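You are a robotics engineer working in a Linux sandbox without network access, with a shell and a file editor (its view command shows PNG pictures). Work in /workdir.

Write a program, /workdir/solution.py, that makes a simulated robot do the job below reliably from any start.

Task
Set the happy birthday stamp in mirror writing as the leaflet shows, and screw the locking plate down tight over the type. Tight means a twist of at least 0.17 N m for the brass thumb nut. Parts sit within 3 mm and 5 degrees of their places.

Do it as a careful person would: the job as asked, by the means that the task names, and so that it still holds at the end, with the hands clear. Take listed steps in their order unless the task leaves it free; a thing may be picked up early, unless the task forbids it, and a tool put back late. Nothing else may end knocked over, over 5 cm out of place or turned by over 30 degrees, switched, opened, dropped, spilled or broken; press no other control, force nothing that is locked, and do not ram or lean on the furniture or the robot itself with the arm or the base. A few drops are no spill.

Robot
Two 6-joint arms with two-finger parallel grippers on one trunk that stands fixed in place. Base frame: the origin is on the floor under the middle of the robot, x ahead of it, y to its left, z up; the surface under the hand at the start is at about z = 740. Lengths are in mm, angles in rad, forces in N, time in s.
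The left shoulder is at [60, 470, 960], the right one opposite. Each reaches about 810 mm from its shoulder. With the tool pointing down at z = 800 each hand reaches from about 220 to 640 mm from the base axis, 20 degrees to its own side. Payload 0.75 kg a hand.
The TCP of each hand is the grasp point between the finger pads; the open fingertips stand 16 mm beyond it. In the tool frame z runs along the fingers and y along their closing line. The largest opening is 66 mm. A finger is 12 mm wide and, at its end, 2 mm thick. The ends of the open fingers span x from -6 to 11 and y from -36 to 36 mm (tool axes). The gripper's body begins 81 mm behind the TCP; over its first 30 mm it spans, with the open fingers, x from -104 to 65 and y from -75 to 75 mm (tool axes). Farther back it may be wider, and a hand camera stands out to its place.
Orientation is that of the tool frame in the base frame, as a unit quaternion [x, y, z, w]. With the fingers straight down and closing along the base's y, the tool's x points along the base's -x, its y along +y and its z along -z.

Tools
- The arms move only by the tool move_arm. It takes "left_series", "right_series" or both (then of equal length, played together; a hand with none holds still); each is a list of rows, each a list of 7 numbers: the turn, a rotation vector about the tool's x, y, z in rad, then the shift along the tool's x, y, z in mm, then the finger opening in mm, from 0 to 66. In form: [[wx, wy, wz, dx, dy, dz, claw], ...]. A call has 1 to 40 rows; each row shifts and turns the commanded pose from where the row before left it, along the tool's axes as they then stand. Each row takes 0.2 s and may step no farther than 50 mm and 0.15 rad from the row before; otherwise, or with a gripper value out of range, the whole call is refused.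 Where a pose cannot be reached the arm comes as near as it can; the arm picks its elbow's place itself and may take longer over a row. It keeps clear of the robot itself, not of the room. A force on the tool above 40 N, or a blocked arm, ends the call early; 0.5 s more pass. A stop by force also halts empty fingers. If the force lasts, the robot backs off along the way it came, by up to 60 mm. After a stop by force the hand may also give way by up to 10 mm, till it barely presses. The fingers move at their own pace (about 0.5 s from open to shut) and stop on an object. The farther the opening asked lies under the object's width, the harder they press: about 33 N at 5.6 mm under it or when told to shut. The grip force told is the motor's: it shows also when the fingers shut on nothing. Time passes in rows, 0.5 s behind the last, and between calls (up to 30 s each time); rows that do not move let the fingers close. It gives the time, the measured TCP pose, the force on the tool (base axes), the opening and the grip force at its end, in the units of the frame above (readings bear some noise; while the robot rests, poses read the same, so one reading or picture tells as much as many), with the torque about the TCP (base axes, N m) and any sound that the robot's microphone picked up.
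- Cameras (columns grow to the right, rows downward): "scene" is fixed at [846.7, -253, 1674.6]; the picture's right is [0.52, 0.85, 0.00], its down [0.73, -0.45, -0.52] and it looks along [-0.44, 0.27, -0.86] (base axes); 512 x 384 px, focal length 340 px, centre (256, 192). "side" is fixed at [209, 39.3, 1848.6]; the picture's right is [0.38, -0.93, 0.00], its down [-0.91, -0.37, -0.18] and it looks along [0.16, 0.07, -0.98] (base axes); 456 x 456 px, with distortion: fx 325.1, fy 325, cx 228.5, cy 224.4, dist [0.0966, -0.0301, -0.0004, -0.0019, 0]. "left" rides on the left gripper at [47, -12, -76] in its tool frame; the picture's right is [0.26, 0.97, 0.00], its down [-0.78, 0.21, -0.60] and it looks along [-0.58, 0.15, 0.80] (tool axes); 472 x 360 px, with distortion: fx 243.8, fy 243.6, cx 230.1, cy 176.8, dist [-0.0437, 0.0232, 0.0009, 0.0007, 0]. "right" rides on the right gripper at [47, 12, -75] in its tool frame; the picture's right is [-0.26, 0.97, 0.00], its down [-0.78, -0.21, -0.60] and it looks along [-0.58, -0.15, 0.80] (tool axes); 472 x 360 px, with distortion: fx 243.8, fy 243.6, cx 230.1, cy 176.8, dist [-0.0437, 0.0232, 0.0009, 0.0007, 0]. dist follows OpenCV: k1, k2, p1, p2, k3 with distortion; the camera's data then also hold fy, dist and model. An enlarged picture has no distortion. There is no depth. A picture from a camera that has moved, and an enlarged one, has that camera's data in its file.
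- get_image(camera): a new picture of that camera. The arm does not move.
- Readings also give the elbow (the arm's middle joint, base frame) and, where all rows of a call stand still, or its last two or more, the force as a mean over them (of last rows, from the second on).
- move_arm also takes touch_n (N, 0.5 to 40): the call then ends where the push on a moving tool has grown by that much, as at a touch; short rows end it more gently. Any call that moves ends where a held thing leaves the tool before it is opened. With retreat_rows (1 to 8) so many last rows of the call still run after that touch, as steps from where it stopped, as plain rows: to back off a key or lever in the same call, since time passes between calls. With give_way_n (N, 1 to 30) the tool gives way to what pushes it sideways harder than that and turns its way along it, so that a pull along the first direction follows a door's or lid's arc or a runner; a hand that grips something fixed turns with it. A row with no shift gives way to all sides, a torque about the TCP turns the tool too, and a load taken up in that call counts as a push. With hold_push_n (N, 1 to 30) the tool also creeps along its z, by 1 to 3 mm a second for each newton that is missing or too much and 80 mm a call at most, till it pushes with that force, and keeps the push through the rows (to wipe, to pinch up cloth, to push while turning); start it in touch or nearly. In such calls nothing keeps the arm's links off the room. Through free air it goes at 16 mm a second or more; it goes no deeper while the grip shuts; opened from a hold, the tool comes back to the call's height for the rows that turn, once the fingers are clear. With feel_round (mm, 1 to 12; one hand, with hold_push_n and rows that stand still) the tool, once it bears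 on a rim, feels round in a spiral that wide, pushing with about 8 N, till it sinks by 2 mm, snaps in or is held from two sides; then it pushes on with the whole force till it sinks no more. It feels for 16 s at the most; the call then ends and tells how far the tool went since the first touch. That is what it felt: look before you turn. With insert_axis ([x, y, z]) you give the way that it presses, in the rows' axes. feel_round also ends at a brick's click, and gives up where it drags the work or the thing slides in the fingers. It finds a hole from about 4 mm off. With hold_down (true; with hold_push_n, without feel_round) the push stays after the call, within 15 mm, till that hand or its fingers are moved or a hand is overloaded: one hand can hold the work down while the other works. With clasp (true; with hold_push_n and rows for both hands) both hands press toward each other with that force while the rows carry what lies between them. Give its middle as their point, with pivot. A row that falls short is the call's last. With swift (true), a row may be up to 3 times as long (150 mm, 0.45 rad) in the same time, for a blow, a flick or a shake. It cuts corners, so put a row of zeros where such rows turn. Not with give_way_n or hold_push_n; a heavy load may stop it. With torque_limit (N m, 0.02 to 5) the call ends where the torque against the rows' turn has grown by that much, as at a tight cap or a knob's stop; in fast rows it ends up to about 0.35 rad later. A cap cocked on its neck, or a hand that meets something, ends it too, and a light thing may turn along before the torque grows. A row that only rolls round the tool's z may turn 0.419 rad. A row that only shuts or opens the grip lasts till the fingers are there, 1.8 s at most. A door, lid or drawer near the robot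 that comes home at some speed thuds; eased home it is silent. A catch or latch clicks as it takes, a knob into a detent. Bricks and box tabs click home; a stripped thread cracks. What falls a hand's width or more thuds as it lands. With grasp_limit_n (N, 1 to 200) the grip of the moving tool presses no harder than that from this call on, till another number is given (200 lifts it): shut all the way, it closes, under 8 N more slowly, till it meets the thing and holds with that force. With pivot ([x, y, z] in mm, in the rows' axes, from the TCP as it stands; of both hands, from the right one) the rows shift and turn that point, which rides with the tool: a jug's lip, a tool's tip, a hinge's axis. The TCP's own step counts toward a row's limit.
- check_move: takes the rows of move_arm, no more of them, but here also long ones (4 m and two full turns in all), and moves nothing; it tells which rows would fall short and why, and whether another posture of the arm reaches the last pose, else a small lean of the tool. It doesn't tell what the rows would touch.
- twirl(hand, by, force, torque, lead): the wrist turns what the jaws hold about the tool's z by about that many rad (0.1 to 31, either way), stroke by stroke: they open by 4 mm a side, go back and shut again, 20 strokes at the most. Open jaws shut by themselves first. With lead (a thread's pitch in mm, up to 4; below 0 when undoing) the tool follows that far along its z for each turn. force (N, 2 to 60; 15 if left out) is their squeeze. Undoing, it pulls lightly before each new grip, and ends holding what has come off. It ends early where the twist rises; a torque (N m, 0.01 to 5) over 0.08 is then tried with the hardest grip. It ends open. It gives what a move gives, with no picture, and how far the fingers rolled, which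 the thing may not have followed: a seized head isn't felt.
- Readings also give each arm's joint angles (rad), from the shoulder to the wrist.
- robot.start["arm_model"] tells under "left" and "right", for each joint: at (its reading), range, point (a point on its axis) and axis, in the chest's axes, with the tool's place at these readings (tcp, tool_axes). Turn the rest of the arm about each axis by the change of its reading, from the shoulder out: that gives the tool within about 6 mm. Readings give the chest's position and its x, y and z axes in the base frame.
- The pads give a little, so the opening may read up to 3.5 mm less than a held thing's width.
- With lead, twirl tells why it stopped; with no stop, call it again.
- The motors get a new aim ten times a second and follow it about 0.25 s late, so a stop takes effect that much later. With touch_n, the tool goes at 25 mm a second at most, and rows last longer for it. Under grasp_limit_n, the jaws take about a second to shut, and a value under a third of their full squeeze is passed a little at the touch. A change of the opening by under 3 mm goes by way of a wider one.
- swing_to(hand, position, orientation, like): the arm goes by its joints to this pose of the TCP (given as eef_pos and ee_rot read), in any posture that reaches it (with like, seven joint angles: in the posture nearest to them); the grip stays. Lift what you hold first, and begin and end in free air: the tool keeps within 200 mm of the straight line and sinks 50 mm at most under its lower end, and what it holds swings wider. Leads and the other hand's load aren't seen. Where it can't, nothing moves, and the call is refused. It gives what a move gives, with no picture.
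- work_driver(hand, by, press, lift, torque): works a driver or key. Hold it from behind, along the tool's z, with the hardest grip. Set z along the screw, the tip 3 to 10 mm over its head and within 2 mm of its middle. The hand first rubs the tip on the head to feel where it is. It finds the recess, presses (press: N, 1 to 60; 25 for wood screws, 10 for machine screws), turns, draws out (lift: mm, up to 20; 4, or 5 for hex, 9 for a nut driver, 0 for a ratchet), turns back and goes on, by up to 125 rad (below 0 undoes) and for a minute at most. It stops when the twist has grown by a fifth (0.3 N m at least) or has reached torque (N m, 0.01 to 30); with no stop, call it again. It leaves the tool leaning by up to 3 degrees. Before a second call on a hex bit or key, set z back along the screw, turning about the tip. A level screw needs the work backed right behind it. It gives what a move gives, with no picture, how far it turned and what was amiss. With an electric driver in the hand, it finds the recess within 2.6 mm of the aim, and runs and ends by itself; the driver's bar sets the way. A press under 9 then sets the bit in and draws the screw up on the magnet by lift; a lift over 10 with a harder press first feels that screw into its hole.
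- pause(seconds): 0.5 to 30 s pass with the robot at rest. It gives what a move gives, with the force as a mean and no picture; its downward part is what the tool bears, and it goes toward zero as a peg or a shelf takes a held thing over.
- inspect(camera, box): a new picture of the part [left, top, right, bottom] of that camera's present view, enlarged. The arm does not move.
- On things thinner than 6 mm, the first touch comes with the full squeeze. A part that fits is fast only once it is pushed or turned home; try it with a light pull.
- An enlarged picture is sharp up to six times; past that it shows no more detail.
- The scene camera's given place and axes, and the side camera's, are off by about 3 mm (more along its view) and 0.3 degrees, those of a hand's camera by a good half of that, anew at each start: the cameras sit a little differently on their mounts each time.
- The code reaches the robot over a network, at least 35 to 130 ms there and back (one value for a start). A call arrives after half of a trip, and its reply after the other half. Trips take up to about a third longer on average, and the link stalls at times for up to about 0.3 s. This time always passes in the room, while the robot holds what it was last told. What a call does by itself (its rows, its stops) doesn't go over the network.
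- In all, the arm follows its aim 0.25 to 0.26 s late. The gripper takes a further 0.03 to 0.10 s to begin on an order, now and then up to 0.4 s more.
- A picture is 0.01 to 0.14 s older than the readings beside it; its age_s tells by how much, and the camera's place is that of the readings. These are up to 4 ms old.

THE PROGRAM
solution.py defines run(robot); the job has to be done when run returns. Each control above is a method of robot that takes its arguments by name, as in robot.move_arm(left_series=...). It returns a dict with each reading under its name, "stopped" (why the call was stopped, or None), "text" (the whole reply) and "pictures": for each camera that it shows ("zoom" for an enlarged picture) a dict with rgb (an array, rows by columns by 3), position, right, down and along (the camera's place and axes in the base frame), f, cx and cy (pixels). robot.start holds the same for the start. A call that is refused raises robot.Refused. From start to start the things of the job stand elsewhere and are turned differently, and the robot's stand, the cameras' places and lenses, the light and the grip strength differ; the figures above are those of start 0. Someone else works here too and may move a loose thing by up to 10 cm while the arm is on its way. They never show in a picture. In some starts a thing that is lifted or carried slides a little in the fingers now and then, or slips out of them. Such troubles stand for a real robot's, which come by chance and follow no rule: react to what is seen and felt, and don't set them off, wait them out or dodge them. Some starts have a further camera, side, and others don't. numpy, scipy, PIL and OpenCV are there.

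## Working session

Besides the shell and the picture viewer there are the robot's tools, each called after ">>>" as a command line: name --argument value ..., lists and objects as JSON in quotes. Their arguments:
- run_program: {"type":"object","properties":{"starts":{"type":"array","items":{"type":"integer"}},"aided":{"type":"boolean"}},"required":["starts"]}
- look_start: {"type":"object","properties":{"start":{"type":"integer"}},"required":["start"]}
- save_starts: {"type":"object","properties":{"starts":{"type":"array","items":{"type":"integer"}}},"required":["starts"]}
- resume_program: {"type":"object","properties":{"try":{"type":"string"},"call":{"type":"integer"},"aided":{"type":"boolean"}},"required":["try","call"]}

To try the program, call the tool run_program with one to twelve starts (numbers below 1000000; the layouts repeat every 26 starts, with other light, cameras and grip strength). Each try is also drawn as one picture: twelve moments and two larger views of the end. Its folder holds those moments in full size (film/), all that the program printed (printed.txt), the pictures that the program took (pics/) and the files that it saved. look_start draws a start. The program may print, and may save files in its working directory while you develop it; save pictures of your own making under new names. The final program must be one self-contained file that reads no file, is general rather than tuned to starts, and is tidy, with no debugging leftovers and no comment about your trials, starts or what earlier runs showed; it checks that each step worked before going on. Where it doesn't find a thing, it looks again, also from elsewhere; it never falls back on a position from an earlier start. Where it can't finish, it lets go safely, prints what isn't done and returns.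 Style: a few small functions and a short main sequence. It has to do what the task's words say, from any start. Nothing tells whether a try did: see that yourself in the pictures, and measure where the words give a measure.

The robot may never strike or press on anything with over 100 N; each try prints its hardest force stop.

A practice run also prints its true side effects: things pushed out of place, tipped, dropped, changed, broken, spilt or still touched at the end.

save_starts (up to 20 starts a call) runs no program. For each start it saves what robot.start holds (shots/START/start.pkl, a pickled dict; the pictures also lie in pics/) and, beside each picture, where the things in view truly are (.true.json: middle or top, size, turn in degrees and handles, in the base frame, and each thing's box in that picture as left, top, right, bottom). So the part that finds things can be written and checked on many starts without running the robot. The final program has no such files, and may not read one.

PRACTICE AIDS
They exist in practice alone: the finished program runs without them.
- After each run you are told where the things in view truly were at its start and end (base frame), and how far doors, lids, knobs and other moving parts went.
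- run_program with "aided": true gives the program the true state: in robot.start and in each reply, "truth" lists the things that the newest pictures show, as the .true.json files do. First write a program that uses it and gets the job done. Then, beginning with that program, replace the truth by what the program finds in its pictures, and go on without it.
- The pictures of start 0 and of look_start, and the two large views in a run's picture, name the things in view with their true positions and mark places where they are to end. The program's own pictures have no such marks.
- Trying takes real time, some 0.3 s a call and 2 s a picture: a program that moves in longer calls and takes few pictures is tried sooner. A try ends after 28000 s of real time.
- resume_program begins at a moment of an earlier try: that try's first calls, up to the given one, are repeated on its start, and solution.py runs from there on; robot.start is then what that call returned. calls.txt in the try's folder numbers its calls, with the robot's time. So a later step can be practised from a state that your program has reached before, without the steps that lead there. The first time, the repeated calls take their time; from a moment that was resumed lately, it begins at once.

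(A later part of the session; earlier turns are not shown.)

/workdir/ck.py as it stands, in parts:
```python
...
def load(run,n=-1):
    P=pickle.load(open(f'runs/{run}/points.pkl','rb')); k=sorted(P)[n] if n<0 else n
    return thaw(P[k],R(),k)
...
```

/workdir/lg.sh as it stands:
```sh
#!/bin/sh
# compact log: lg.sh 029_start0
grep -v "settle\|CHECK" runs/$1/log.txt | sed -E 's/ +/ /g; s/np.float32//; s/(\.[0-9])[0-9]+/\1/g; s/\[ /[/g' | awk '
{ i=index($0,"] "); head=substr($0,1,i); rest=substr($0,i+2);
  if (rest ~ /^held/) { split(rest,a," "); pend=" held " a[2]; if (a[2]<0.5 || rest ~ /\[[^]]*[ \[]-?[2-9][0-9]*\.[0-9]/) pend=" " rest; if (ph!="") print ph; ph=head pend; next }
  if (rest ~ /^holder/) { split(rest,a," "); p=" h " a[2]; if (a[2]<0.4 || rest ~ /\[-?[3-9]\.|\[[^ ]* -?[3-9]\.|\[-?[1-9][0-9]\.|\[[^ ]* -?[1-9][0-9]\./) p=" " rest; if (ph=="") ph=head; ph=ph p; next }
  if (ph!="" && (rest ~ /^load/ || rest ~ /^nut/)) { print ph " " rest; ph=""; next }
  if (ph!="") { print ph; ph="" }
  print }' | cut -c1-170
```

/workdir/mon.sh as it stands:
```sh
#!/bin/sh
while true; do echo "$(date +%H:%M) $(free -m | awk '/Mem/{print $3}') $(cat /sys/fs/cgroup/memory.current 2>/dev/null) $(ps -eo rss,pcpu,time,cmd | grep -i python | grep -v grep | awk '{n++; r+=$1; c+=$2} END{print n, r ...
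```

```bash
cd /workdir; awk 'NR%6==1' mon.txt | head -14; pkill -f mon.sh; for s in 3 6 7; do echo == $s; grep "twists\|spy\|probe\|  stud" runs/032_start$s/log.txt | sed -E 's/ +/ /g' | cut -c1-900 | head -24; done
```

```text
nohup: failed to run command 'setsid': No such file or directory
== 3
[206 t1272 c643] stud right 23.60 2.37 120
[206 t1278 c647] stud left 23.50 -2.21 360
[206 t1289 c657] twists right 32(4,-0) 31(2,-0) 28(3,0) 21(5,1) 27(0,1) 17(2,0) | 37(3,0) 40(1,-0)
[207 t1291 c660] spy right 0.43 [111.11 -0.51 22.55] plate end 0.52 19.31 tip [-0.92 -0.09 4.92]
[208 t1291 c661] spy left 0.43 [-110.8 0.17 23.41] plate end 0.48 19.91 tip [-0.2 -0.03 2.94]
[208 t1400 c761] twists left 10(0,3) 14(1,2) 10(0,2) 9(1,2) 18(1,3) | 6(0,4) 7(2,1) 15(1,4) 11(0,2) 14(1,2) 11(1,2) 19(1,3) 16(1,1) 14(2,1) 14(2,1) 12(1,1) 12(1,1) 18(0,2) | 10(1,2) 8(1,2) 10(2,1) 16(1,1) 14(1,1) 15(2,2) 16(1,2) 18(1,2) 14(1,2) 16(1,2) 17(1,2) 17(1,2) | 9(1,1) 15(0,2) 22(2,3) 16(1,4) 21(1,3) 19(1,3) 20(1,3) 20(2,1) 17(1,1) 15(1,6) 20(0,3) 18(1,2) 20(2,2) 19(2,2) | 4(0,3) 10(2,3) 18(1,3) 17(2,5) 21(1,7) 24(1,2) 20(1,1) 22(0,1) 22(1,3) 20(2,2) 16(2,6) 10(2,1) 21(1,1) | 18(2,3) 8(3,6) 6(1,1) 9(2,3) 12(1,1) 14(0,0) 15(0,1) 10(2,6) 9(0,3) 13(1,3) 8(1,0) | 13(1,2) 10(1,-0) 12(1,2) 10(0,0) 9(3,6) 13(0,1) 15(1,1) 10(0,1) 13(1,5) 9(1,2) 8(1,2) 6(2,5) | 21(1,5) 27(1,1) 21(2,2) 27(2,1) 32(2,0) 31(2,2)
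[209 t1402 c764] spy right 0.44 [111.38 -0.8 21.74] plate end 0.51 18.49 tip [-1.11 -0.12 6.02]
[210 t1402 c765] spy left 0.42 [-111.07 -0.02 22.41] plate end 0.38 19.26 tip [ 0.03 -0.04 1.31]
[210 t1425 c785] twists right 14(1,-0) 15(4,0) 15(1,0) 11(2,0) 21(1,0) 17(0,0) | 19(1,0) 17(2,-0) 17(4,2) 31(2,1) 29(2,-0) 29(0,-0) 26(2,-1) 22(1,0) 27(1,0) 29(2,-2) 27(1,-2) 38(2,-2)
[211 t1427 c788] spy right 0.44 [111.24 -1.47 21.62] plate end 0.51 18.59 tip [ 0.69 -0.02 7.86]
[212 t1427 c789] spy left 0.43 [-111.18 -0.1 22.44] plate end 0.37 19.18 tip [ 0.01 -0.04 1.26]
[212 t1498 c855] twists left 13(2,3) 13(1,0) 14(0,1) 11(0,0) 18(0,2) 18(1,1) | 12(1,2) 15(2,2) 21(1,0) 19(1,1) 10(2,7) 18(2,2) 16(3,3) 14(1,2) 20(0,1) 21(2,2) 11(2,5) 19(1,2) 8(2,6) 14(1,1) | 24(5,3) 26(4,2) 18(2,1) 45(2,0) 18(3,3) 17(3,3) 18(2,2) 23(3,3) 17(1,2) 22(1,4) 18(3,4) 18(0,3) 16(2,4) 22(2,4) | 20(2,-0) 20(1,2) 22(3,2) 17(0,4) 24(1,3) 17(0,5) 20(2,2) 16(1,8) 22(1,3) 17(0,5) 16(2,2) 17(2,1) 16(1,1) 19(2,4) | 18(1,1) 23(1,2) 19(1,4) 21(2,3) 19(0,2) 20(1,7) 33(1,0) 31(1,3) 40(1,3) 41(3,2)
[213 t1500 c858] spy right 0.44 [111.52 -1.39 21.65] plate end 0.47 17.99 tip [ 0.37 -0.1 8.1 ]
[214 t1500 c859] spy left 0.41 [-110.62 -0.02 23.05] plate end 0.40 19.61 tip [ 2.62 -0.02 0.89]
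[214 t1504 c861] twists right 37(3,-4) 40(3,-2)
[215 t1506 c864] spy right 0.42 [110.77 -0.18 22.38] plate end 0.57 19.07 tip [ 0.78 -0.12 8.77]
[216 t1506 c865] spy left 0.42 [-110.51 -0. 23.09] plate end 0.41 19.63 tip [ 2.44 -0.05 0.82]
[216 t1510 c867] twists left 38(2,3) 40(1,2)
[217 t1512 c870] spy right 0.43 [110.76 -0.08 22.49] plate end 0.57 19.06 tip [ 0.86 -0.18 8.64]
[218 t1512 c871] spy left 0.42 [-110.97 -0.17 22.61] plate end 0.38 19.46 tip [2.01 0.01 1.35]
[218 t1544 c901] probe right back [-28, -32, -36, -35, -34, -24, -12, -21, -26, -37, -37, -41, -42, -36] forth [9, 16, 19, 17, 17, 24, 26, 33, 34, 34, 32, 30, 31, 27, 22, 22]
[218 t1550 c906] twists right 25(1,0) 36(4,0) 37(1,3)
[218 t1582 c938] probe left back [-15, -14, -19, -20, -19, -19, -18, -13, -13, -19, -16, -13, -18, -14] forth [16, 17, 12, 16, 20, 24, 21, 27, 18, 20, 17, 15, 18, 18, 35, 41]
[218 t1586 c942] twists left 42(1,7) 36(2,2)
== 6
[210 t1338 c651] stud right 23.70 2.40 120
[210 t1349 c656] stud left 23.80 -2.25 360
[210 t1435 c736] twists right 15(2,6) 22(2,4) 26(3,4) 27(2,2) 30(1,4) 28(2,3) | 19(2,3) 5(2,5) 18(3,4) 22(1,2) 25(1,4) 31(2,4) 28(1,4) 27(2,3) 23(3,2) 7(1,8) 15(6,1) 11(1,4) 10(2,6) 10(1,6) | 14(4,4) 13(3,6) 11(2,7) 10(3,7) 11(3,7) 10(5,7) 7(7,4) 14(6,4) 12(3,8) 14(7,4) 12(2,7) 22(4,6) | 16(3,2) 9(4,2) 16(1,2) 22(1,5) 25(2,5) 26(3,1) 27(2,5) 22(2,4) 22(1,6) 15(1,1) 13(2,1) 14(2,4) 12(1,4) 13(2,5) | 22(2,1) 17(2,2) 16(0,2) 14(1,2) 12(0,7) 19(2,3) 14(2,2) 14(1,8) 10(2,2) 16(2,2) 18(1,6) 15(2,0) 19(1,5) 17(2,2) | 16(3,2) 20(3,3) 15(1,5) 30(1,5) 15(4,1) 17(2,8) 21(1,2) 27(0,2) 31(4,2) 33(0,4)
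[211 t1437 c739] spy right 0.53 [110.69 -0.22 22.24] plate end 0.50 18.33 tip [3.28 0.19 0.47]
[212 t1437 c740] spy left 0.41 [-111.71 -0.09 24.63] plate end 0.44 18.88 tip [-0.45 -0.22 0.33]
[212 t1445 c746] twists left 23(1,6) 22(2,7) 29(1,5) 28(1,4) 31(0,5) 28(2,5)
[213 t1447 c749] spy right 0.46 [110.9 -0.25 21.84] plate end 0.49 18.72 tip [3. 0.21 0.91]
[214 t1447 c750] spy left 0.43 [-111.12 -0.38 23.55] plate end 0.38 19.93 tip [-0.38 -0.29 -0.15]
[214 t1452 c753] twists right 31(1,2) 37(1,2) 32(1,3)
[215 t1455 c756] spy right 0.46 [110.63 0.21 22.53] plate end 0.55 18.14 tip [2.61 0.22 1.36]
[216 t1455 c757] spy left 0.43 [-111.05 -0.59 23.98] plate end 0.36 19.46 tip [-0.41 -0.28 -0.2 ]
[216 t1606 c897] twists left 8(2,8) 6(1,2) 7(1,6) 7(1,4) | 5(3,2) 10(4,3) 13(0,4) 15(2,4) 12(1,3) 17(0,4) 14(2,5) 15(1,3) 19(1,3) 13(1,3) 15(1,5) | 9(2,2) 7(2,2) 11(3,1) 10(2,1) 9(2,1) 13(2,3) 12(1,3) 13(3,3) 10(0,2) 13(1,3) 8(1,3) 15(2,3) | 8(1,5) 9(1,6) 11(0,4) 16(0,4) 17(1,3) 14(2,3) 15(0,4) 13(1,4) 15(1,5) 14(1,5) 11(0,1) 14(1,2) | 9(2,3) 18(2,2) 16(2,2) 14(1,4) 14(1,3) 14(1,2) 16(2,3) 18(1,2) 18(1,3) 10(1,3) 13(0,2) 14(1,3) 22(2,5) 22(1,4) | 10(1,4) 9(1,4) 11(1,5) 14(1,4) 7(1,4) 9(1,4) 11(0,4) 8(2,6) 6(0,1) | 11(2,2) 10(2,1) 16(2,2) 15(2,3) 16(2,3) 14(2,2) 12(3,2) 17(2,2) 10(1,3) 13(1,2) 15(2,2) 15(1,3) 20(2,4) | 11(1,4) 13(1,4) 9(1,4) 15(2,4) 14(0,4) 13(1,4) 12(1,-1) 12(1,4) 15(1,5) 15(1,4) 17(1,-0) 14(1,4) 10(1,5) 12(1,4) | 19(3,3) 16(2,2) 16(3,2) 14(2,1) 16(3,2) 15(2,2) 13(2,1) 13(0,4) 17(1,4) 14(1,4) 15(1,3) 15(1,5) 20(0,4) 19(1,4) | 19(2,4) 23(1,4) 15(1,5) 13(1,5) 13(1,1) 19(1,
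[217 t1609 c900] spy right 0.51 [110.83 -0.18 22.47] plate end 0.46 18.96 tip [2.74 0.25 0.97]
[218 t1609 c901] spy left 0.39 [-111.2 -0.62 22.93] plate end 0.38 19.44 tip [ 0.94 -0.24 0.02]
[218 t1612 c903] twists right 33(2,1) 34(2,1)
[219 t1615 c906] spy right 0.52 [110.91 -0.36 22.59] plate end 0.47 18.43 tip [0.76 0.17 1.19]
[220 t1615 c907] spy left 0.40 [-111.16 -0.67 22.86] plate end 0.38 19.46 tip [ 0.92 -0.23 -0.04]
[220 t1630 c920] twists left 25(2,5) 33(1,3) 27(2,3) 11(1,0) 23(3,2) 20(1,4) | 20(1,3) 27(1,3) 31(2,3) 35(3,3) 30(2,-0)
[221 t1633 c923] spy right 0.50 [111.02 -0.32 22.53] plate end 0.47 18.64 tip [0.5 0.16 1.33]
[222 t1633 c924] spy left 0.45 [-111.21 -1.02 23.19] plate end 0.41 18.90 tip [ 0.81 -0.36 -0.56]
[222 t1639 c928] twists right 31(2,2) 29(3,2) 31(1,1) 32(3,2)
[223 t1641 c931] spy right 0.46 [110.89 -0.49 22.58] plate end 0.49 19.01 tip [0.87 0.13 1.02]
[224 t1641 c932] spy left 0.44 [-111.46 0.37 22.64] plate end 0.41 18.92 tip [ 0.91 -0.27 -0.33]
[224 t1645 c934] twists left 32(2,2) 34(2,2)
== 7
[198 t1211 c591] stud right 24.00 2.58 120
[198 t1218 c595] stud left 23.30 -2.25 360
[198 t1234 c609] twists right 14(1,4) 16(1,4) 22(1,4) 28(2,3) 28(1,2) 27(3,3) | 18(1,1) 25(1,4) 23(1,4) 30(2,5) 34(2,3) 35(2,3)
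[199 t1237 c612] spy right 0.48 [110.99 -0.48 22.52] plate end 0.48 17.51 tip [ 3.78 -0.22 -0.59]
[200 t1237 c613] spy left 0.52 [-112.02 -0.39 23.1 ] plate end 0.54 19.42 tip [0.1 0.4 4.08]
[200 t1341 c708] twists left 12(1,6) 18(1,8) 18(1,4) 14(2,4) 17(2,4) 15(1,7) | 13(1,2) 13(1,4) 16(2,4) 17(1,3) 14(1,6) 17(1,3) 15(1,6) 14(1,5) 14(1,5) 14(1,2) 15(1,8) 18(2,2) 14(1,2) 18(1,3) | 19(1,1) 19(0,1) 16(1,0) 18(1,-0) 17(1,0) 21(2,0) 18(0,-0) 17(1,0) 16(1,0) 19(0,-0) 19(1,0) 23(1,0) 22(2,-0) 21(1,0) | 18(2,2) 21(1,0) 22(1,-1) 19(0,-0) 20(1,0) 18(1,1) 25(1,-0) 25(0,-0) 22(0,0) 23(1,-0) 21(2,-0) 24(2,-0) 21(4,1) 25(3,0) | 22(4,0) 24(2,-0) 25(1,0) 27(2,-1) 21(1,-1) 21(0,-0) 22(2,2) 23(1,1) 22(2,1) 16(2,1) 14(2,1) 17(1,-0) 16(2,1) 26(1,0) | 18(1,1) 24(2,-0) 27(1,-1) 25(2,-1) 31(1,-0) 23(2,2) 27(2,0) 26(1,-0) 24(1,0) 26(1,0) 28(1,-0) 29(2,1) 22(1,0) 26(2,1) | 25(0,0) 28(1,0) 26(1,-0) 27(1,0) 30(2,1) 33(3,0) 32(0,-0)
[201 t1344 c711] spy right 0.48 [110.72 -0.51 22.71] plate end 0.48 18.80 tip [ 4.11 -0.21 -1.03]
[202 t1344 c712] spy left 0.48 [-111.48 -0.99 23.66] plate end 0.34 19.55 tip [-4.25 0.09 -0.73]
[202 t1376 c739] twists right 25(2,5) 15(2,4) 16(0,4) 15(2,2) 25(2,2) 28(1,5) | 24(0,5) 13(1,4) 18(2,4) 15(2,4) 21(2,4) 18(2,5) 28(2,4) 18(2,3) 15(2,4) 22(2,3) 21(2,3) 18(3,3) 20(1,1) 19(2,-0) | 31(1,2) 38(2,3) 33(3,3)
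[203 t1379 c742] spy right 0.49 [110.32 0.01 22.58] plate end 0.39 17.43 tip [ 7.42 -0.14 -1.22]
[204 t1379 c743] spy left 0.50 [-113.58 0.95 23.52] plate end 0.39 18.00 tip [-4.21 0.12 -0.9 ]
[204 t1400 c761] twists left 33(1,0) 29(1,0) 28(1,1) 20(2,1) 16(3,-1) 15(2,-0) | 26(1,0) 28(2,3) 28(1,-0) 21(0,-0) 13(3,1) 23(1,0) 25(1,1) 26(3,1) 33(1,1) 32(4,4)
[205 t1403 c764] spy right 0.49 [110.31 -0.1 22.46] plate end 0.38 18.62 tip [ 7.42 -0.14 -1.18]
[206 t1403 c765] spy left 0.48 [-111.08 -0.66 23.41] plate end 0.33 19.48 tip [-3.03 0.16 -0.55]
[206 t1436 c793] twists right 24(2,3) 36(1,1) 17(2,0) 20(3,2) 24(3,3) 20(1,5) | 20(2,1) 21(3,4) 20(3,3) 23(3,3) 21(4,1) 23(4,1) 22(3,0) 15(2,5) 24(2,1) 32(3,-1) 17(4,7) 28(3,2) 19(3,6) 22(5,5) | 16(5,6) 28(5,7) 32(6,7) 34(6,10)
[207 t1439 c796] spy right 0.49 [107.79 -1.33 22. ] plate end 0.35 17.98 tip [ 9.46 -0.07 -1.27]
[208 t1439 c797] spy left 0.50 [-111.25 -0.43 22.88] plate end 0.34 19.22 tip [-2.91 0.16 -0.54]
[208 t1462 c816] twists left 38(3,-0) 29(1,1) 30(2,1) 26(1,0) 22(1,-1) 13(1,-0) | 18(1,4) 28(1,0) 28(1,0) 31(1,0) 24(0,-0) 27(1,-0) 13(2,0) 19(1,-0) 30(1,0) 35(1,0) 38(1,1)
[209 t1464 c819] spy right 0.52 [107.8 -1.32 22.28] plate end 0.35 18.20 tip [ 9.46 -0.09 -1.55]
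[210 t1464 c820] spy left 0.44 [-110.87 -0.14 22.82] plate end 0.36 19.18 tip [ 2.08 0.13 -1.3 ]
[210 t1488 c840] twists right 24(1,2) 26(0,5) 25(2,4) 25(1,4) 21(1,4) 27(1,5) | 26(1,4) 21(1,2) 21(1,3) 26(2,3) 21(2,4) 28(2,4) 26(2,2) 25(1,2) 25(1,1) 28(2,3) 35(1,3) 35(3,4)
[211 t1491 c843] spy right 0.50 [105.19 -4.47 22.45] plate end 0.17 19.28 tip [10.11 -0.02 -1.08]
[212 t1491 c844] spy left 0.44 [-111.38 -0.55 23.04] plate end 0.37 19.14 tip [ 1.74 0.05 -1.54]
[212 t1578 c923] twists left 13(3,-0) 15(2,0) 11(2,3) 13(1,0) 20(1,-0) 16(3,-1) | 10(3,-0) 14(2,-0) 12(1,3) 14(1,2) 12(2,0) 12(1,5) 12(2,1) 12(2,0) 17(1,4) 18(1,0) 11(1,2) 16(0,2) 11(1,6) 17(1,1) | 13(0,-0) 17(3,-0) 10(1,1) 15(1,2) 16(3,-0) 13(1,1) 17(0,2) 17(2,0) 20(1,0) 17(1,5) 16(2,-0) 15(1,2) 22(1,1) 1(0,2) | 20(1,-0) 24(1,0) 28(1,-1) 28(2,-0) 26(2,-1) 23(2,1) 18(2,-0) 27(2,0) 23(3,-0) 39(2,0) 15(3,0) 16(2,0) 19(1,-0) 21(2,0) | 19(1,0) 22(2,1) 20(1,-0) 19(1,4) 15(2,-0) 21(2,2) 16(1,0) 15(1,2) 19(3,0) 19(1,0) 18(2,4) 21(2,1) 22(2,-0) 20(2,1) | 26(2,0) 38(2,-0) 22(2,0) 19(2,-1) 12(4,-0) 38(3,1) 58(4,-0)
```

```bash
cd /workdir && cat > tw.py <<'EOF'
import sys,re,numpy as np
for run in sys.argv[1:]:
    print('==',run); pend=''
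    for l in open(f'runs/{run}/log.txt'):
        if 'twists' in l:
            S=[[int(x) for x in re.findall(r'(-?\d+)\(',s)] for s in l.split('twists')[1].split('|')]
            if pend: print(pend)
            pend=l.split()[4][0]+' '+' '.join(f"{int(np.median(s))}/{max(s)}" for s in S if s)+f' n{sum(map(len,S))}'
        elif 'spy' in l:
            v=re.findall(r'-?\d+\.\d*',l.split('spy')[1]); pend+=f"  || {l.split()[4][0]} h{float(v[3]):.1f} tip {float(v[6]):.0f},{float(v[8]):.0f}"
        elif 'TEXT' in l or 'probe' in l: print(l[:200].rstrip())
    print(pend)
EOF
python tw.py 032_start2 032_start10 032_start13 032_start17; python - <<'EOF'
import json,glob
for f in sorted(glob.glob('/workdir/shots/0/pics/*.true.json')):
    d=json.load(open(f)); print(f[-22:], len(d), [x.get('name') for x in (d if isinstance(d,list) else d.get('things',[]))][-3:])
EOF
```

```text
== 032_start2
r 11/13 18/21 17/22 24/34 6/21 3/4 3/8 4/5 3/5 5/6 4/9 2/4 3/7 3/6 n120  || r h22.1 tip 22,2  || l h24.4 tip 0,1
l 16/22 19/29 31/31 n22  || r h20.6 tip 23,4  || l h30.4 tip -1,-5
r 2/4 3/6 2/8 3/5 3/7 4/7 3/5 3/9 3/6 3/6 4/4 2/5 3/6 5/6 3/4 2/8 3/5 5/6 n120  || r h22.2 tip 23,2  || l h31.0 tip -1,-6
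l 26/31 22/36 n11  || r h20.9 tip 20,3  || l h24.1 tip -8,1
r 3/6 3/5 2/5 4/5 3/5 2/6 4/6 5/7 4/5 4/6 3/5 4/5 3/5 4/6 2/6 4/6 4/6 4/5 n120  || r h23.6 tip 14,1  || l h24.3 tip -9,0
l 3/9 4/7 2/3 2/8 3/4 2/5 2/4 3/5 1/5 2/4 2/7 4/6 3/4 3/6 3/5 2/4 3/4 1/4 n120  || r h21.2 tip 20,4  || l h24.0 tip -3,3
r 4/5 4/8 4/5 5/6 6/7 5/8 6/8 4/6 2/9 4/6 4/5 5/7 3/7 2/5 5/7 3/5 4/5 3/4 n120  || r h21.4 tip 19,2  || l h22.9 tip -2,4
l 3/4 2/11 2/5 1/3 3/5 5/8 3/4 1/6 3/6 2/7 0/6 1/5 2/8 2/6 0/4 4/7 3/5 1/4 n120  || r h21.3 tip 19,2  || l h22.4 tip -2,5
r 6/9 4/5 5/6 4/7 2/5 3/8 4/8 3/5 4/6 4/5 3/6 4/7 4/6 3/5 4/7 4/7 3/8 2/7 n120  || r h21.0 tip 19,3  || l h23.0 tip -2,4
l 3/8 2/7 4/6 5/8 2/3 3/5 3/6 4/7 4/6 2/5 2/6 2/6 1/4 4/6 3/7 2/5 3/6 4/6 n120  || r h20.3 tip 18,4  || l h22.6 tip -2,4
== 032_start10
r 21/25 32/34 n9  || r h22.5 tip 3,0  || l h25.4 tip -0,1
l 7/8 6/7 5/9 7/9 5/8 6/9 7/7 6/9 6/8 7/7 6/8 7/8 6/7 8/10 6/7 6/9 7/10 8/12 n120  || r h23.4 tip 3,0  || l h23.3 tip -2,1
r 14/16 16/20 20/40 n30  || r h22.2 tip 8,0  || l h24.3 tip -2,1
l 9/11 12/14 10/14 11/14 13/18 12/18 17/19 21/40 22/29 14/45 n120  || r h22.4 tip 8,0  || l h18.4 tip 8,5
r 31/36 n5  || r h23.3 tip 8,0  || l h19.1 tip 5,5
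l 5/7 4/4 2/5 4/5 3/5 1/7 1/5 3/7 3/6 4/6 3/7 2/8 3/5 2/7 2/7 3/5 1/4 3/6 n120  || r h23.3 tip 9,0  || l h19.1 tip 7,5
r 19/33 4/6 1/3 4/5 2/5 2/5 4/5 3/6 2/4 3/4 1/2 3/7 2/6 3/5 2/4 2/5 3/6 3/3 n120  || r h22.9 tip 4,1  || l h19.1 tip 6,5
l 3/6 4/6 2/4 5/6 4/9 5/7 3/5 2/5 3/6 3/5 3/4 1/4 3/6 3/3 2/6 4/6 2/5 2/5 n120  || r h23.2 tip 4,1  || l h19.1 tip 9,5
r 1/4 3/7 1/3 2/5 1/4 3/9 2/5 2/4 1/4 3/6 2/5 3/7 2/5 3/5 3/6 2/5 2/7 3/7 n120  || r h24.3 tip 4,-1  || l h20.5 tip 10,4
l 1/6 2/8 3/4 3/5 3/4 3/6 3/4 3/4 2/3 3/5 1/4 3/7 3/5 2/4 3/6 3/5 3/5 3/3 n120  || r h22.3 tip 4,1  || l h18.6 tip 6,7
== 032_start13
r 19/25 14/20 18/29 22/30 7/16 1/5 4/6 3/6 4/6 3/5 5/6 4/6 3/8 4/6 n120  || r h20.7 tip 20,5  || l h23.9 tip 0,0
l 25/35 19/27 24/30 29/33 n44  || r h20.4 tip 22,5  || l h18.2 tip -18,6
r 4/6 5/6 5/7 6/7 4/8 3/4 3/6 3/5 5/7 4/8 2/6 3/10 2/5 4/7 4/6 3/6 3/8 3/6 n120  || r h19.7 tip 20,6  || l h20.0 tip -17,4
l 23/27 22/31 19/34 20/34 n45  || r h20.8 tip 20,5  || l h25.1 tip 5,-0
r 3/5 4/6 3/4 3/8 5/6 3/6 4/6 4/5 3/8 3/6 3/7 4/5 4/7 4/7 4/6 3/7 3/5 -1/4 n120  || r h21.3 tip 20,5  || l h21.7 tip -10,3
l 1/11 3/5 2/5 2/5 2/5 0/6 5/7 4/6 2/6 3/7 3/5 4/7 3/6 3/4 4/6 3/5 4/9 4/4 n120  || r h21.0 tip 20,5  || l h24.6 tip -3,2
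r 1/3 3/8 3/4 3/4 4/10 2/4 3/5 3/5 4/4 3/7 3/5 4/9 4/6 4/6 4/4 2/5 5/7 2/5 n120  || r h20.5 tip 18,6  || l h26.2 tip -1,0
l 2/3 4/6 4/5 2/6 4/9 5/7 3/6 3/4 3/5 2/5 3/5 3/3 2/7 2/3 4/5 4/6 3/5 3/6 n120  || r h19.6 tip 18,7  || l h21.9 tip -7,3
r 1/3 4/6 4/5 2/5 1/5 4/8 2/4 4/8 2/6 5/6 3/6 3/5 6/10 2/7 3/7 2/6 2/3 4/6 n120  || r h20.5 tip 19,5  || l h23.0 tip -7,2
l 3/4 3/5 3/4 3/4 3/6 2/3 2/5 3/8 3/7 1/5 4/7 2/7 3/4 1/7 4/7 4/5 3/8 2/9 n120  || r h21.4 tip 20,4  || l h24.6 tip -4,1
== 032_start17
r 28/28 12/22 25/35 n23  || r h21.4 tip 4,1  || l h23.3 tip -1,2
l 20/23 20/24 21/26 22/29 26/29 n61  || r h21.5 tip 4,1  || l h22.9 tip -1,-2
r 18/28 16/29 23/34 22/29 12/27 2/4 4/6 2/5 3/5 3/5 2/4 3/5 2/7 3/3 n120  || r h25.3 tip 5,-4  || l h23.4 tip -0,-2
l 18/28 25/31 24/31 4/19 3/5 3/6 3/5 3/6 4/7 4/6 2/4 5/6 3/6 5/7 4/6 4/4 n120  || r h24.4 tip 8,-3  || l h29.6 tip -13,-8
r 5/7 4/5 2/5 2/4 4/10 3/4 4/7 4/8 2/6 2/7 3/5 2/5 4/4 2/5 3/8 3/5 4/7 5/6 n120  || r h25.4 tip 7,-6  || l h27.9 tip -13,-7
l 4/7 3/5 2/6 3/4 3/5 3/6 3/9 2/4 4/6 5/6 3/5 2/7 4/6 2/6 2/5 3/6 2/5 3/4 n120  || r h25.0 tip 5,-6  || l h27.5 tip -14,-6
r 3/5 2/4 3/4 4/6 3/7 3/6 3/6 3/5 1/2 3/6 4/5 1/6 5/9 1/4 4/6 3/5 4/8 2/4 n120  || r h22.8 tip 7,-1  || l h28.1 tip -13,-7
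l 1/3 2/5 4/5 3/5 1/3 3/5 3/5 1/5 2/6 3/5 3/7 2/7 5/6 3/5 3/7 1/4 4/6 1/7 n120  || r h25.1 tip 4,-3  || l h26.6 tip -13,-6
r 4/6 3/5 3/5 3/6 4/7 5/5 3/5 4/6 4/6 1/6 4/6 2/7 2/5 4/7 4/6 3/5 2/6 1/7 n120  || r h24.8 tip 5,-4  || l h25.8 tip -14,-5
l 3/4 2/3 4/8 4/7 1/5 3/6 3/7 2/5 3/5 1/7 2/5 3/8 3/6 4/7 3/7 3/7 3/5 2/5 n120  || r h26.6 tip 5,-6  || l h27.1 tip -14,-6
ics/000_left.true.json 2 ['letter t type', 'letter h type', 'letter d type']
cs/000_right.true.json 2 ['letter t type', 'letter h type', 'letter d type']
cs/000_scene.true.json 2 ['letter t type', 'letter h type', 'letter d type']
ics/000_side.true.json 2 ['letter t type', 'letter h type', 'letter d type']
```

```bash
cd /workdir && ls runs/032_start3; grep -il "crack\|thud\|click" runs/032_*/calls.txt runs/032_*/printed.txt; head -c 600 runs/032_start3/calls.txt; echo; for s in 7 2 3 6 10 13 17; do echo "== $s"; ./lg.sh 032_start$s | awk '/plan plate/{f=1} /plan nut/{f=0} f' | grep -v "line \|hover" | sed -E 's/^\[[0-9]+ t[0-9]+ c[0-9]+\] +//; s/.*load \[([^ ]+) ([^ ]+) ([^ ]+) [^ ]+ ([^ ]+).*/(\1 \2 \3)/' | tr '\n' ' ' | cut -c1-1100; echo; done
```

```text
calls.txt
data.pkl
film
film.png
log.txt
pics
points.pkl
printed.txt
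solution.py
1 0.9 s swing_to
2 4.7 s move_arm
3 5.5 s swing_to
4 8.1 s move_arm
5 8.2 s inspect
6 8.7 s inspect
7 9.0 s inspect
8 9.3 s inspect
9 43.7 s move_arm
10 43.8 s inspect
11 46.4 s move_arm
12 46.5 s inspect
13 50.4 s move_arm
14 50.5 s inspect
15 54.5 s move_arm
16 54.6 s inspect
17 62.1 s move_arm
18 62.2 s inspect
19 65.8 s move_arm
20 65.9 s inspect
21 71.1 s move_arm
22 75.3 s move_arm
23 75.4 s inspect
24 78.5 s move_arm
25 78.5 s inspect
26 83.1 s move_arm
27 83.2 s inspect
28 87.9 s move_arm
29 88.0 s inspect
30 96.1 s move_arm
31 96.2 s inspect
32 100.2 s move_arm
33 100.3 s inspect
34 1
== 7
plan plate [587. -13. 759.] right 25.9 False tilt 23.2 358 put [1.0 4.2 -3.9 0.2 0.2 0.1] plan plate [568. -27. 760.] right 7.7 True tilt 30.2 262 held 0.6 (0.6 3.7 59.4) (3.9 -0.6 28.7) (1.1 -1.0 27.0) (-0.4 0.3 19.7) (-0.1 0.3 13.4) (-0.0 -0.4 5.7) (0.8 -0.7 -1.0) h 0.6 SET plate 0.7 [-0.0 1.1 -0.4 -0.3 -0.1 -0.1] 0 None 

== 2
plan plate [581. 42. 759.] left 22.0 False tilt 40.0 132 missed 37.5 locate plate 0.2 [708.1 20.0 757.3 -0.1 -0.2 -9.4] locate plate 0.8 [593.3 41.6 757.7 0.3 -0.4 -89.4 ] plan plate [593. 42. 760.] right inf True tilt 50.2 0 locate plate 0.2 [703.5 -86.1 793.5 -0.0 -0.3 -29.6] locate plate 0.8 [593.4 40.3 758.1 -0.3 -0.3 90.5] plan plate [593. 40. 760.] left 23.7 False tilt 24.6 320 put [-0.5 1.6 -1.9 0.2 -0.0 -0.1] plan plate [562. 55. 760.] left 4.8 True tilt 25.4 108 held 0.7 (1.8 1.4 58.0) (-1.6 -1.6 31.0) (-2.2 -3.1 31.3) (-1.1 -2.0 30.8) (-1.0 -0.8 24.6) (-0.9 -0.2 17.1) (-1.5 -0.7 10.6) (-5.8 -0.2 -0.2) h 0.6 SET plate 0.7 [1.9 0.5 -0.0 0.3 0.2 0.1] 0 None 

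== 3
plan plate [588. 35. 759.] left 22.6 False tilt 15.5 317 put [-1.5 2.9 -2.2 0.1 -0.1 -0.0] plan plate [569. 47. 760.] left 5.6 True tilt 30.5 115 held 0.7 [0.7 -0.2 -2.5 -0.1 -0.8 -0.3] 58.3 (1.5 -1.4 57.9) (-2.1 -1.9 30.5) (-0.4 0.7 20.4) (-0.4 -0.6 11.1) (-0.1 -0.7 -1.7) h 0.6 SET plate 0.7 [0.8 0.7 0.7 -1.0 -0.2 0.2] 0 None 

== 6
plan plate [597. 35. 759.] left 37.9 False tilt 23.2 322 put [-2.5 3.8 -0.8 0.2 0.0 -0.0] plan plate [610. 46. 758.] left 20.7 True tilt 40.4 131 held 0.7 (0.3 1.5 59.9) (-2.3 -0.3 28.0) (-0.6 -1.9 26.5) (-0.7 -1.8 26.6) (1.2 -0.2 18.3) (-0.4 0.3 14.3) (-0.2 0.6 9.1) (-0.6 0.5 -1.1) h 0.6 SET plate 0.7 [1.0 -0.5 0.7 -0.6 -0.6 -0.1 ] 0 None 

== 10
plan plate [598. -19. 759.] right 24.6 False tilt 23.2 358 put [-0.9 4.0 -3.8 0.5 0.1 0.5 ] plan plate [577. -34. 760.] right 6.1 True tilt 35.3 269 held 0.7 (-1.2 3.0 56.4) (2.3 -0.8 28.7) (1.2 -1.5 27.2) (-0.5 1.1 20.9) (-0.3 0.8 13.3) (-0.3 0.6 8.1) (0.4 -0.5 -0.9) h 0.6 SET plate 0.7 [0.0 0.5 0.5 0.2 0.0 0.1] 0 None 

== 13
plan plate [590. -12. 759.] right 27.1 False tilt 23.2 303 put [-1.5 -2.1 -1.1 -0.0 -0.0 -0.2 ] plan plate [575. -30. 760.] right 8.9 True tilt 39.4 17 held 0.7 (-3.0 -4.7 54.5) (0.1 -3.6 27.9) (-0.3 -2.3 28.2) (1.4 -0.2 29.8) (5.2 -2.4 29.6) (1.1 -1.6 26.2) (0.3 -0.2 23.8) (2.1 -1.0 19.6) (-0.4 0.3 19.5) (2.2 -0.6 19.4) (8.1 -0.0 19.4) (10.0 -1.3 19.2) (8.4 -0.2 35.8) (3.5 0.8 23.4) (0.3 0.6 22.2) (0.5 -1.6 23.2) held 0.7 put [-0.0 -2.1 0.5 -0.2 0.0 -0.0] h 0.7 SET P 0.7 [0.2 0.2 0.8 0.5 -0.6 -0.5] 0.9 P SET P 0.7 [-0.4 -0.4 1.7 0.5 -0.0 -0.6] 0.9 P SET Y 0.7 [0.3 -0.1 0.6 0.4 -0.2 -0.6] 0.9 Y SET flower 0.7 [0.3 0.0 -0.5 0.0 0.2 -0.5] 0.8 flower SET leaf 0.7 [0.1 0.1 0.1 0.3 0.1 -0.4] 0.8 leaf SET H 0.6 [-0.2 -0.1 0.9 0.2 -0.4 0.1] 0.9 H SET D 0.7 [-0.1 -0.1 0.8 0.5 0.1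 -0.3] 0.9 D SET A 0.7 [0.0 -0.1 0.2 0.2 -0.1 -0.7] 0.9 A SET Y 0.7 [-0.2 -0.0 1.0 0.3 0.2 0.0] 0.9 Y h 0.7 SET A 0.7 [-0.1 0.3 0.0 -0.0 -0.1 -0.2] 0.9 A SET H 0.6 [-0.1 0.5 -0.5 -0.0 -0.5 0.1] 0.9 H SET flower 0.6 [0.1 0.4 -0.8 0.2 -0.4 -0.2] 0.8 flower SET leaf 0.0 [0.0 0.3 -0.4 -0.1 -0.3 0.1] 0.9 leaf SET T 0.7 [-

== 17
plan plate [599. 82. 759.] left 19.1 False tilt 40.0 167 put [0.1 -1.7 -1.0 0.2 -0.0 0.1] plan plate [584. 96. 758.] left 4.1 True tilt 24.5 108 held 0.7 (3.0 0.7 56.2) (-1.4 -2.4 26.6) (-1.4 -2.2 26.7) (-0.2 -1.4 26.1) (0.3 0.9 19.5) (0.0 -0.2 13.8) (0.1 0.0 7.6) (-0.9 -0.8 -1.2) h 0.6 SET plate 0.7 [0.8 1.0 -0.6 -0.7 -0.1 0.1] 0 None 
```

```bash
cd /workdir && ./lg.sh 032_start4 | awk '/survey/{f=1} f' | cut -c1-130 | head -150
```

```text
[36 t231 c84] survey 20 plate[602, 34, 759]0 A[356, -390, 754]1 None[414, -345, 751]98 Y[489, -344, 756]1 H[537, -274, 763]1 I[640
[36 t231 c84] plan P [401. 363. 765.] left 1.8 True tilt 9.9 264
[37 t235 c86] hover 0.7 [1.6 1.1 0.0 0.4 -0.7 0.5]
[37 t240 c90] held 0.7
[38 t243 c91] stopped stopped in row 12 (left hand): the held thing left the tool; the commanded pose is now the measured one
[38 t244 c93] GONE 0.3
[38 t244 c93] look round visit
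[39 t247 c95] plan P [409. 15. 760.] left 2.3 True tilt 10.1 264
[40 t254 c97] hover 0.7 [-2.2 -1. 3.8 0.3 -0.4 1.6]
[40 t260 c101] held 0.6
[41 t265 c103] held 0.6 h 0.8 load [-0.3 0.5 43.9 0.0 0.1 0.1]
[42 t267 c105] held 0.6 h 0.7 load [-0.2 -0.0 9.5 0.0 -0.1 -0.5]
[43 t271 c107] held 0.6 h 0.7 load [0.6 0.4 0.1 -0.0 -0.1 0.3]
[44 t274 c110] h 0.7
[45 t274 c110] SET P 0.7 [0.4 0.4 -0.4 0.6 0.2 0.8] 0.8 P
[45 t274 c110] plan A [513. 372. 762.] left 7.3 True tilt 9.7 406
[46 t278 c112] hover 0.6 [0.7 -0.4 5.0 -0.8 -1.3 0.1]
[46 t284 c117] held 0.5 [-0.8 -0.3 -2.0 0.3 0.8 0.9] 13.9
[47 t291 c119] held 0.5 h 0.7 load [2.3 1.6 44.6 -0.6 -0.0 -0.0]
[48 t293 c121] held 0.5 h 0.7 load [1.2 1.3 13.5 0.3 -0.5 -0.3]
[49 t295 c123] held 0.5 h 0.7 load [1.6 -1.3 9.2 -0.0 -0.4 -0.2]
[50 t299 c125] held 0.6 h 0.7 load [0.0 0.1 -1.2 0.3 0.4 0.1 ]
[51 t302 c128] h 0.7
[52 t302 c128] SET A 0.7 [-0.1 -0.3 -0.4 0.1 -0.4 0.5] 0.9 A
[52 t302 c128] plan H [537. -274. 763.] right 4.3 True tilt 19.5 379
[53 t311 c131] hover 0.6 [1.7 -0.2 1.7 0.3 0.9 -3.7]
[53 t319 c137] held 0.5
[54 t324 c139] held 0.5 h 0.6 load [3.4 -0.0 44.1 0.1 -0.2 -0.3]
[55 t326 c141] held 0.5 h 0.5 load [0.0 0.6 10.9 -0.0 0.0 0.2]
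[56 t330 c143] held 0.5 h 0.5 load [-0.3 0.3 0.1 0.0 -0.2 0.3]
[57 t333 c146] h 0.5
[58 t333 c146] SET H 0.6 [0.7 0. 1.3 0.1 1.1 -0.2] 0.8 H
[58 t333 c146] plan flower [348. 139. 763.] left 14.4 True tilt 20.6 383
[59 t342 c149] hover 0.7 [-1.4 -0.0 1.6 -0.1 -0.3 0.8]
[59 t350 c155] held 0.6
[60 t353 c157] held 0.7 h 0.7 load [-1.9 0.8 45.9 -0.4 0.2 0.1]
[61 t355 c159] held 0.5 h 0.7 load [0.2 0.2 6.4 0.1 -0.2 -0.2]
[62 t359 c161] held 0.6 h 0.7 load [0.4 0.0 0.5 0.1 0.1 -0.2]
[63 t363 c164] h 0.7
[64 t363 c164] SET flower 0.7 [0.0 0.0 -0.0 0.7 -0.2 0.7] 0.7 flower
[64 t363 c164] plan leaf [415. 251. 762.] left 10.8 False tilt 0.6 396
[65 t368 c166] hover 0.6 [-1.6 0.7 2.5 0. -0.2 0.8]
[65 t374 c171] held 0.6
[66 t374 c171] rest 0 0.0
[66 t379 c173] held 0.6
[66 t379 c173] rest 0 0.0
[66 t381 c174] put [-0.3 -1.0 -0.5 -0.2 0.1 0.1]
[67 t386 c178] hover 0.6 [-0.1 -1.3 -0.0 0.3 0.1 -0.7]
[67 t386 c178] plan leaf [369. 4. 765.] right 2.8 True tilt 10.1 388
[68 t395 c181] hover 0.6 [-2.6 0.2 0.5 -0.1 0.9 1.5]
[68 t401 c186] held 0.5
[69 t404 c188] held 0.5 h 0.5 load [5.5 3.1 42.6 -0.4 -0.2 -0.2]
[70 t406 c190] held 0.5 h 0.5 load [0.8 0.6 8.5 -0.2 -0.3 0.3]
[71 t410 c192] held 0.4 [0.0 0.0 0.0 0.0 -0.3 0.1] 13.7 h 0.5 load [-0.2 0.2 0.2 0. -0.5 0.5 ]
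[72 t414 c195] h 0.5
[73 t414 c195] SET leaf 0.6 [0.7 0.1 1.3 -0.4 0.1 -0.0] 0.8 leaf
[73 t414 c195] plan None [481. 304. 759.] left 16.6 False tilt 48.2 175
[74 t425 c198] hover 0.7 [-0.8 -0.4 -1.5 -0.1 -0.4 0.9]
[74 t425 c198] plan P [482. 302. 759.] left 18.0 False tilt 48.0 67
[75 t428 c200] hover 0.7 [0.7 -0.0 0.2 0.0 -1.3 -1.2 ]
[75 t435 c206] held 0.6
[76 t435 c206] rest 0 2.9
[76 t441 c208] held 0.5
[76 t441 c208] rest 0 2.8
[76 t443 c209] put [1.3 2.9 0.3 0.5 -0.3 0.1]
[77 t447 c213] hover 0.7 [1.9 2.4 -0.6 0.5 0.2 1. ]
[77 t447 c213] plan P [373. 2. 764.] left 2.0 True tilt 9.7 265
[77 t452 c214] resync [-48.6 127.9 -131.8 5.6 8.1 -51.5]
[78 t453 c216] hover 0.7 [-1.1 -2.0 -0.4 -0.5 -1.0 4.2]
[78 t458 c220] held 0.6
[79 t460 c222] held 0.6 h 0.7 load [-5.0 -1.8 44.4 0.0 0.7 0.3]
[80 t463 c224] held 0.6 h 0.7 load [-4.8 -1.8 5.9 -0.4 0.5 -0.3]
[81 t466 c227] held 0.6 h 0.6 load [-2.8 0.2 8.1 -0.0 0.0 0.2]
[82 t470 c229] held 0.6 h 0.6 load [0.5 0.2 0.1 0.1 -1.3 -0.0]
[83 t473 c232] h 0.7
[84 t473 c232] SET P 0.7 [-0.8 0.3 0.8 0.5 0.5 1.2] 0.9 P
[84 t473 c232] plan Y [437. -154. 762.] right 9.5 False tilt 0.0 273
[85 t483 c235] hover 0.6 [-1.6 0.3 4.3 -0.7 -0.4 -1.9]
[85 t489 c240] held 0.4 [1.6 0.2 -1.9 0.3 -0.4 -0.1] 13.8
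[86 t489 c240] rest 0 0.0
[86 t492 c242] held 0.4 [0.1 0.1 0.0 0.0 -0.1 0.0] 13.8
[86 t492 c242] rest 0 0.0
[86 t495 c243] put [-1.6 2.4 0.4 0.0 -0.0 -0.1]
[87 t499 c247] hover 0.6 [-2.1 2.6 1.0 -0.5 -0.5 -0.5]
[87 t499 c247] plan Y [374. 7. 766.] left 1.5 True tilt 10.5 264
[88 t508 c250] hover 0.7 [4.0 0.2 -0.2 1.1 -0.2 0.5]
[88 t514 c255] held 0.6
[89 t517 c257] held 0.6 h 0.7 load [-4.9 1.0 43.6 0.0 0.9 0.1]
[90 t519 c259] held 0.6 h 0.7 load [-4.7 -1.1 7.0 0.0 0.0 -0.3]
[91 t522 c262] held 0.6 h 0.7 load [-2.7 0.1 9.2 0.0 -0.0 -0.2]
[92 t526 c264] held 0.6 holder 0.7 [3.2 1.6 0.3 0.1 0.1 -0.0] load [0.5 0.3 0.6 0.3 -0.7 -0.2]
[93 t530 c267] h 0.7
[94 t530 c267] SET Y 0.7 [-0.1 0.5 0.4 0.5 0.4 1.0] 0.8 Y
[94 t530 c267] plan flower [453. 462. 758.] left 1.8 True tilt 0.2 274
[95 t537 c269] hover 0.7 [0.4 -0.2 -1.6 -0.4 -0.2 0.8 ]
[95 t544 c275] held 0.6
[96 t551 c276] resync [1.8 -15.7 32.7 -3.8 -16.0 0.9]
[96 t552 c278] held 0.6 h 0.7 load [-3.0 -0.7 43.0 -0.0 0.6 0.0]
[97 t554 c280] held 0.6 h 0.7 load [-2.1 -1.9 6.5 -0.3 0.5 -0.3]
[98 t559 c282] held 0.5 h 0.7 load [0.7 0.5 -0.4 0.0 -0.0 -0.4]
[99 t562 c285] h 0.7
[100 t562 c285] SET flower 0.7 [-0.1 0.4 0.8 0.8 0.0 -0.1] 0.8 flower
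[100 t562 c285] plan leaf [546. 244. 763.] left 1.4 True tilt 1.2 274
[101 t569 c287] hover 0.7 [1.7 -1.1 1.8 -0.4 -1.3 3.6]
[101 t575 c292] held 0.5
[102 t581 c294] held 0.6 h 0.7 load [-1.1 1.0 44.4 0.2 1.3 -0.4]
[103 t584 c296] held 0.5 h 0.7 load [-1.4 -1.6 7.3 -0.1 0.1 -0.4]
[104 t588 c298] held 0.6 h 0.7 load [0.5 0.8 -0.0 0.4 -0.6 0.0]
[105 t592 c301] h 0.6
[106 t592 c301] SET leaf 0.7 [-0.9 0.5 2.1 1.7 -0.0 -0.0] 0.8 leaf
[106 t592 c301] plan T [652. -30. 764.] right 32.9 False tilt 49.9 365
[107 t602 c304] hover 0.5 [-1.1 -1.4 -1.2 0.2 1.0 -0.6]
[107 t608 c308] held 0.5
[108 t608 c308] rest 0 3.0
[108 t612 c310] held 0.4 [0.1 0.0 -0.2 0.0 -0.1 -0.0] 14.1
[108 t612 c310] rest 0 3.0
[108 t614 c311] put [-2.2 -0.6 0.3 -0.2 0.0 0.1]
[109 t618 c315] hover 0.6 [-1.1 -0.2 0.1 0.4 1.2 1.1]
[109 t618 c315] plan T [370. 5. 765.] left 0.6 True tilt 8.8 264
[110 t628 c318] hover 0.7 [2.7 0.7 -1. -0.0 -1.6 0.0]
[110 t634 c323] held 0.7
[111 t636 c325] held 0.6 h 0.6 load [-1.8 0.3 45.1 0.1 0.2 -0.1]
[112 t638 c327] held 0.7 h 0.6 load [-2.0 -0.6 7.1 -0.1 0.2 -0.4]
[113 t643 c329] held 0.7 h 0.5 load [-0.3 0.4 0.1 -0.0 0.1 -0.0]
[114 t646 c332] h 0.7
[115 t646 c332] SET T 0.7 [-0.1 0.4 0.4 0.3 0.5 -0.0] 0.8 T
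[115 t646 c332] plan R [538. 5. 765.] right 9.6 True tilt 30.1 370
[116 t656 c335] hover 0.6 [-0.3 -0.9 -0.1 -0.2 1.6 0.6]
[116 t661 c339] held 0.3 [-2.8 -0.1 -1.2 -0.0 0.3 -0.0] 14.0
[117 t665 c341] held 0.4 [-3.7 0.1 -1.8 0.0 0.3 0.0] 14.0 h 0.5 load [-1.0 2.1 40.2 0.0 0.1 -0.1]
[118 t668 c343] held 0.4 [-0.0 -0.0 0.1 0.0 0.0 -0.0] 14.0 h 0.4 load [0.5 3.0 8.1 0.1 -0.0 0.4]
[119 t672 c345] held 0.3 [0.1 0.0 0.0 0.0 0.1 -0.0] 14.0 h 0.4 load [-0.6 0.6 -0.1 -0.8 0.1 -0.7]
[120 t676 c348] h 0.5
[121 t676 c348] SET R 0.7 [1.0 0.2 1.2 0.5 0.8 -0.1] 0.8 R
[121 t676 c348] plan I [640. -141. 764.] right 8.6 True tilt 30.4 250
[122 t679 c350] hover 0.6 [-2.1 1.0 0.5 0.1 -0.3 -2.2]
[122 t684 c354] GONE 0.0
[123 t684 c354] plan I [638. -142. 765.] right 8.1 True tilt 30.7 250
[123 t686 c355] resync [1.5 25.3 -36.1 -16.1 21.7 16.5]
[124 t686 c357] hover 0.1 [-4.7 0.2 -10.0 -0.7 0.5 -0.6]
[125 t686 c357] plan None [414. -345. 751.] right 15.9 False tilt 47.9 175
[126 t700 c359] hover 0.6 [-1.7 -1.7 2.1 0.4 0.8 -0.1]
[126 t700 c359] look round visit
[127 t705 c361] look round visit
[128 t712 c363] look round visit
[129 t719 c365] look round visit
[130 t722 c367] look round visit
[131 t729 c369] look round visit
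[132 t732 c371] look round comb
[132 t743 c376] witness [425. 152. 759.]
```

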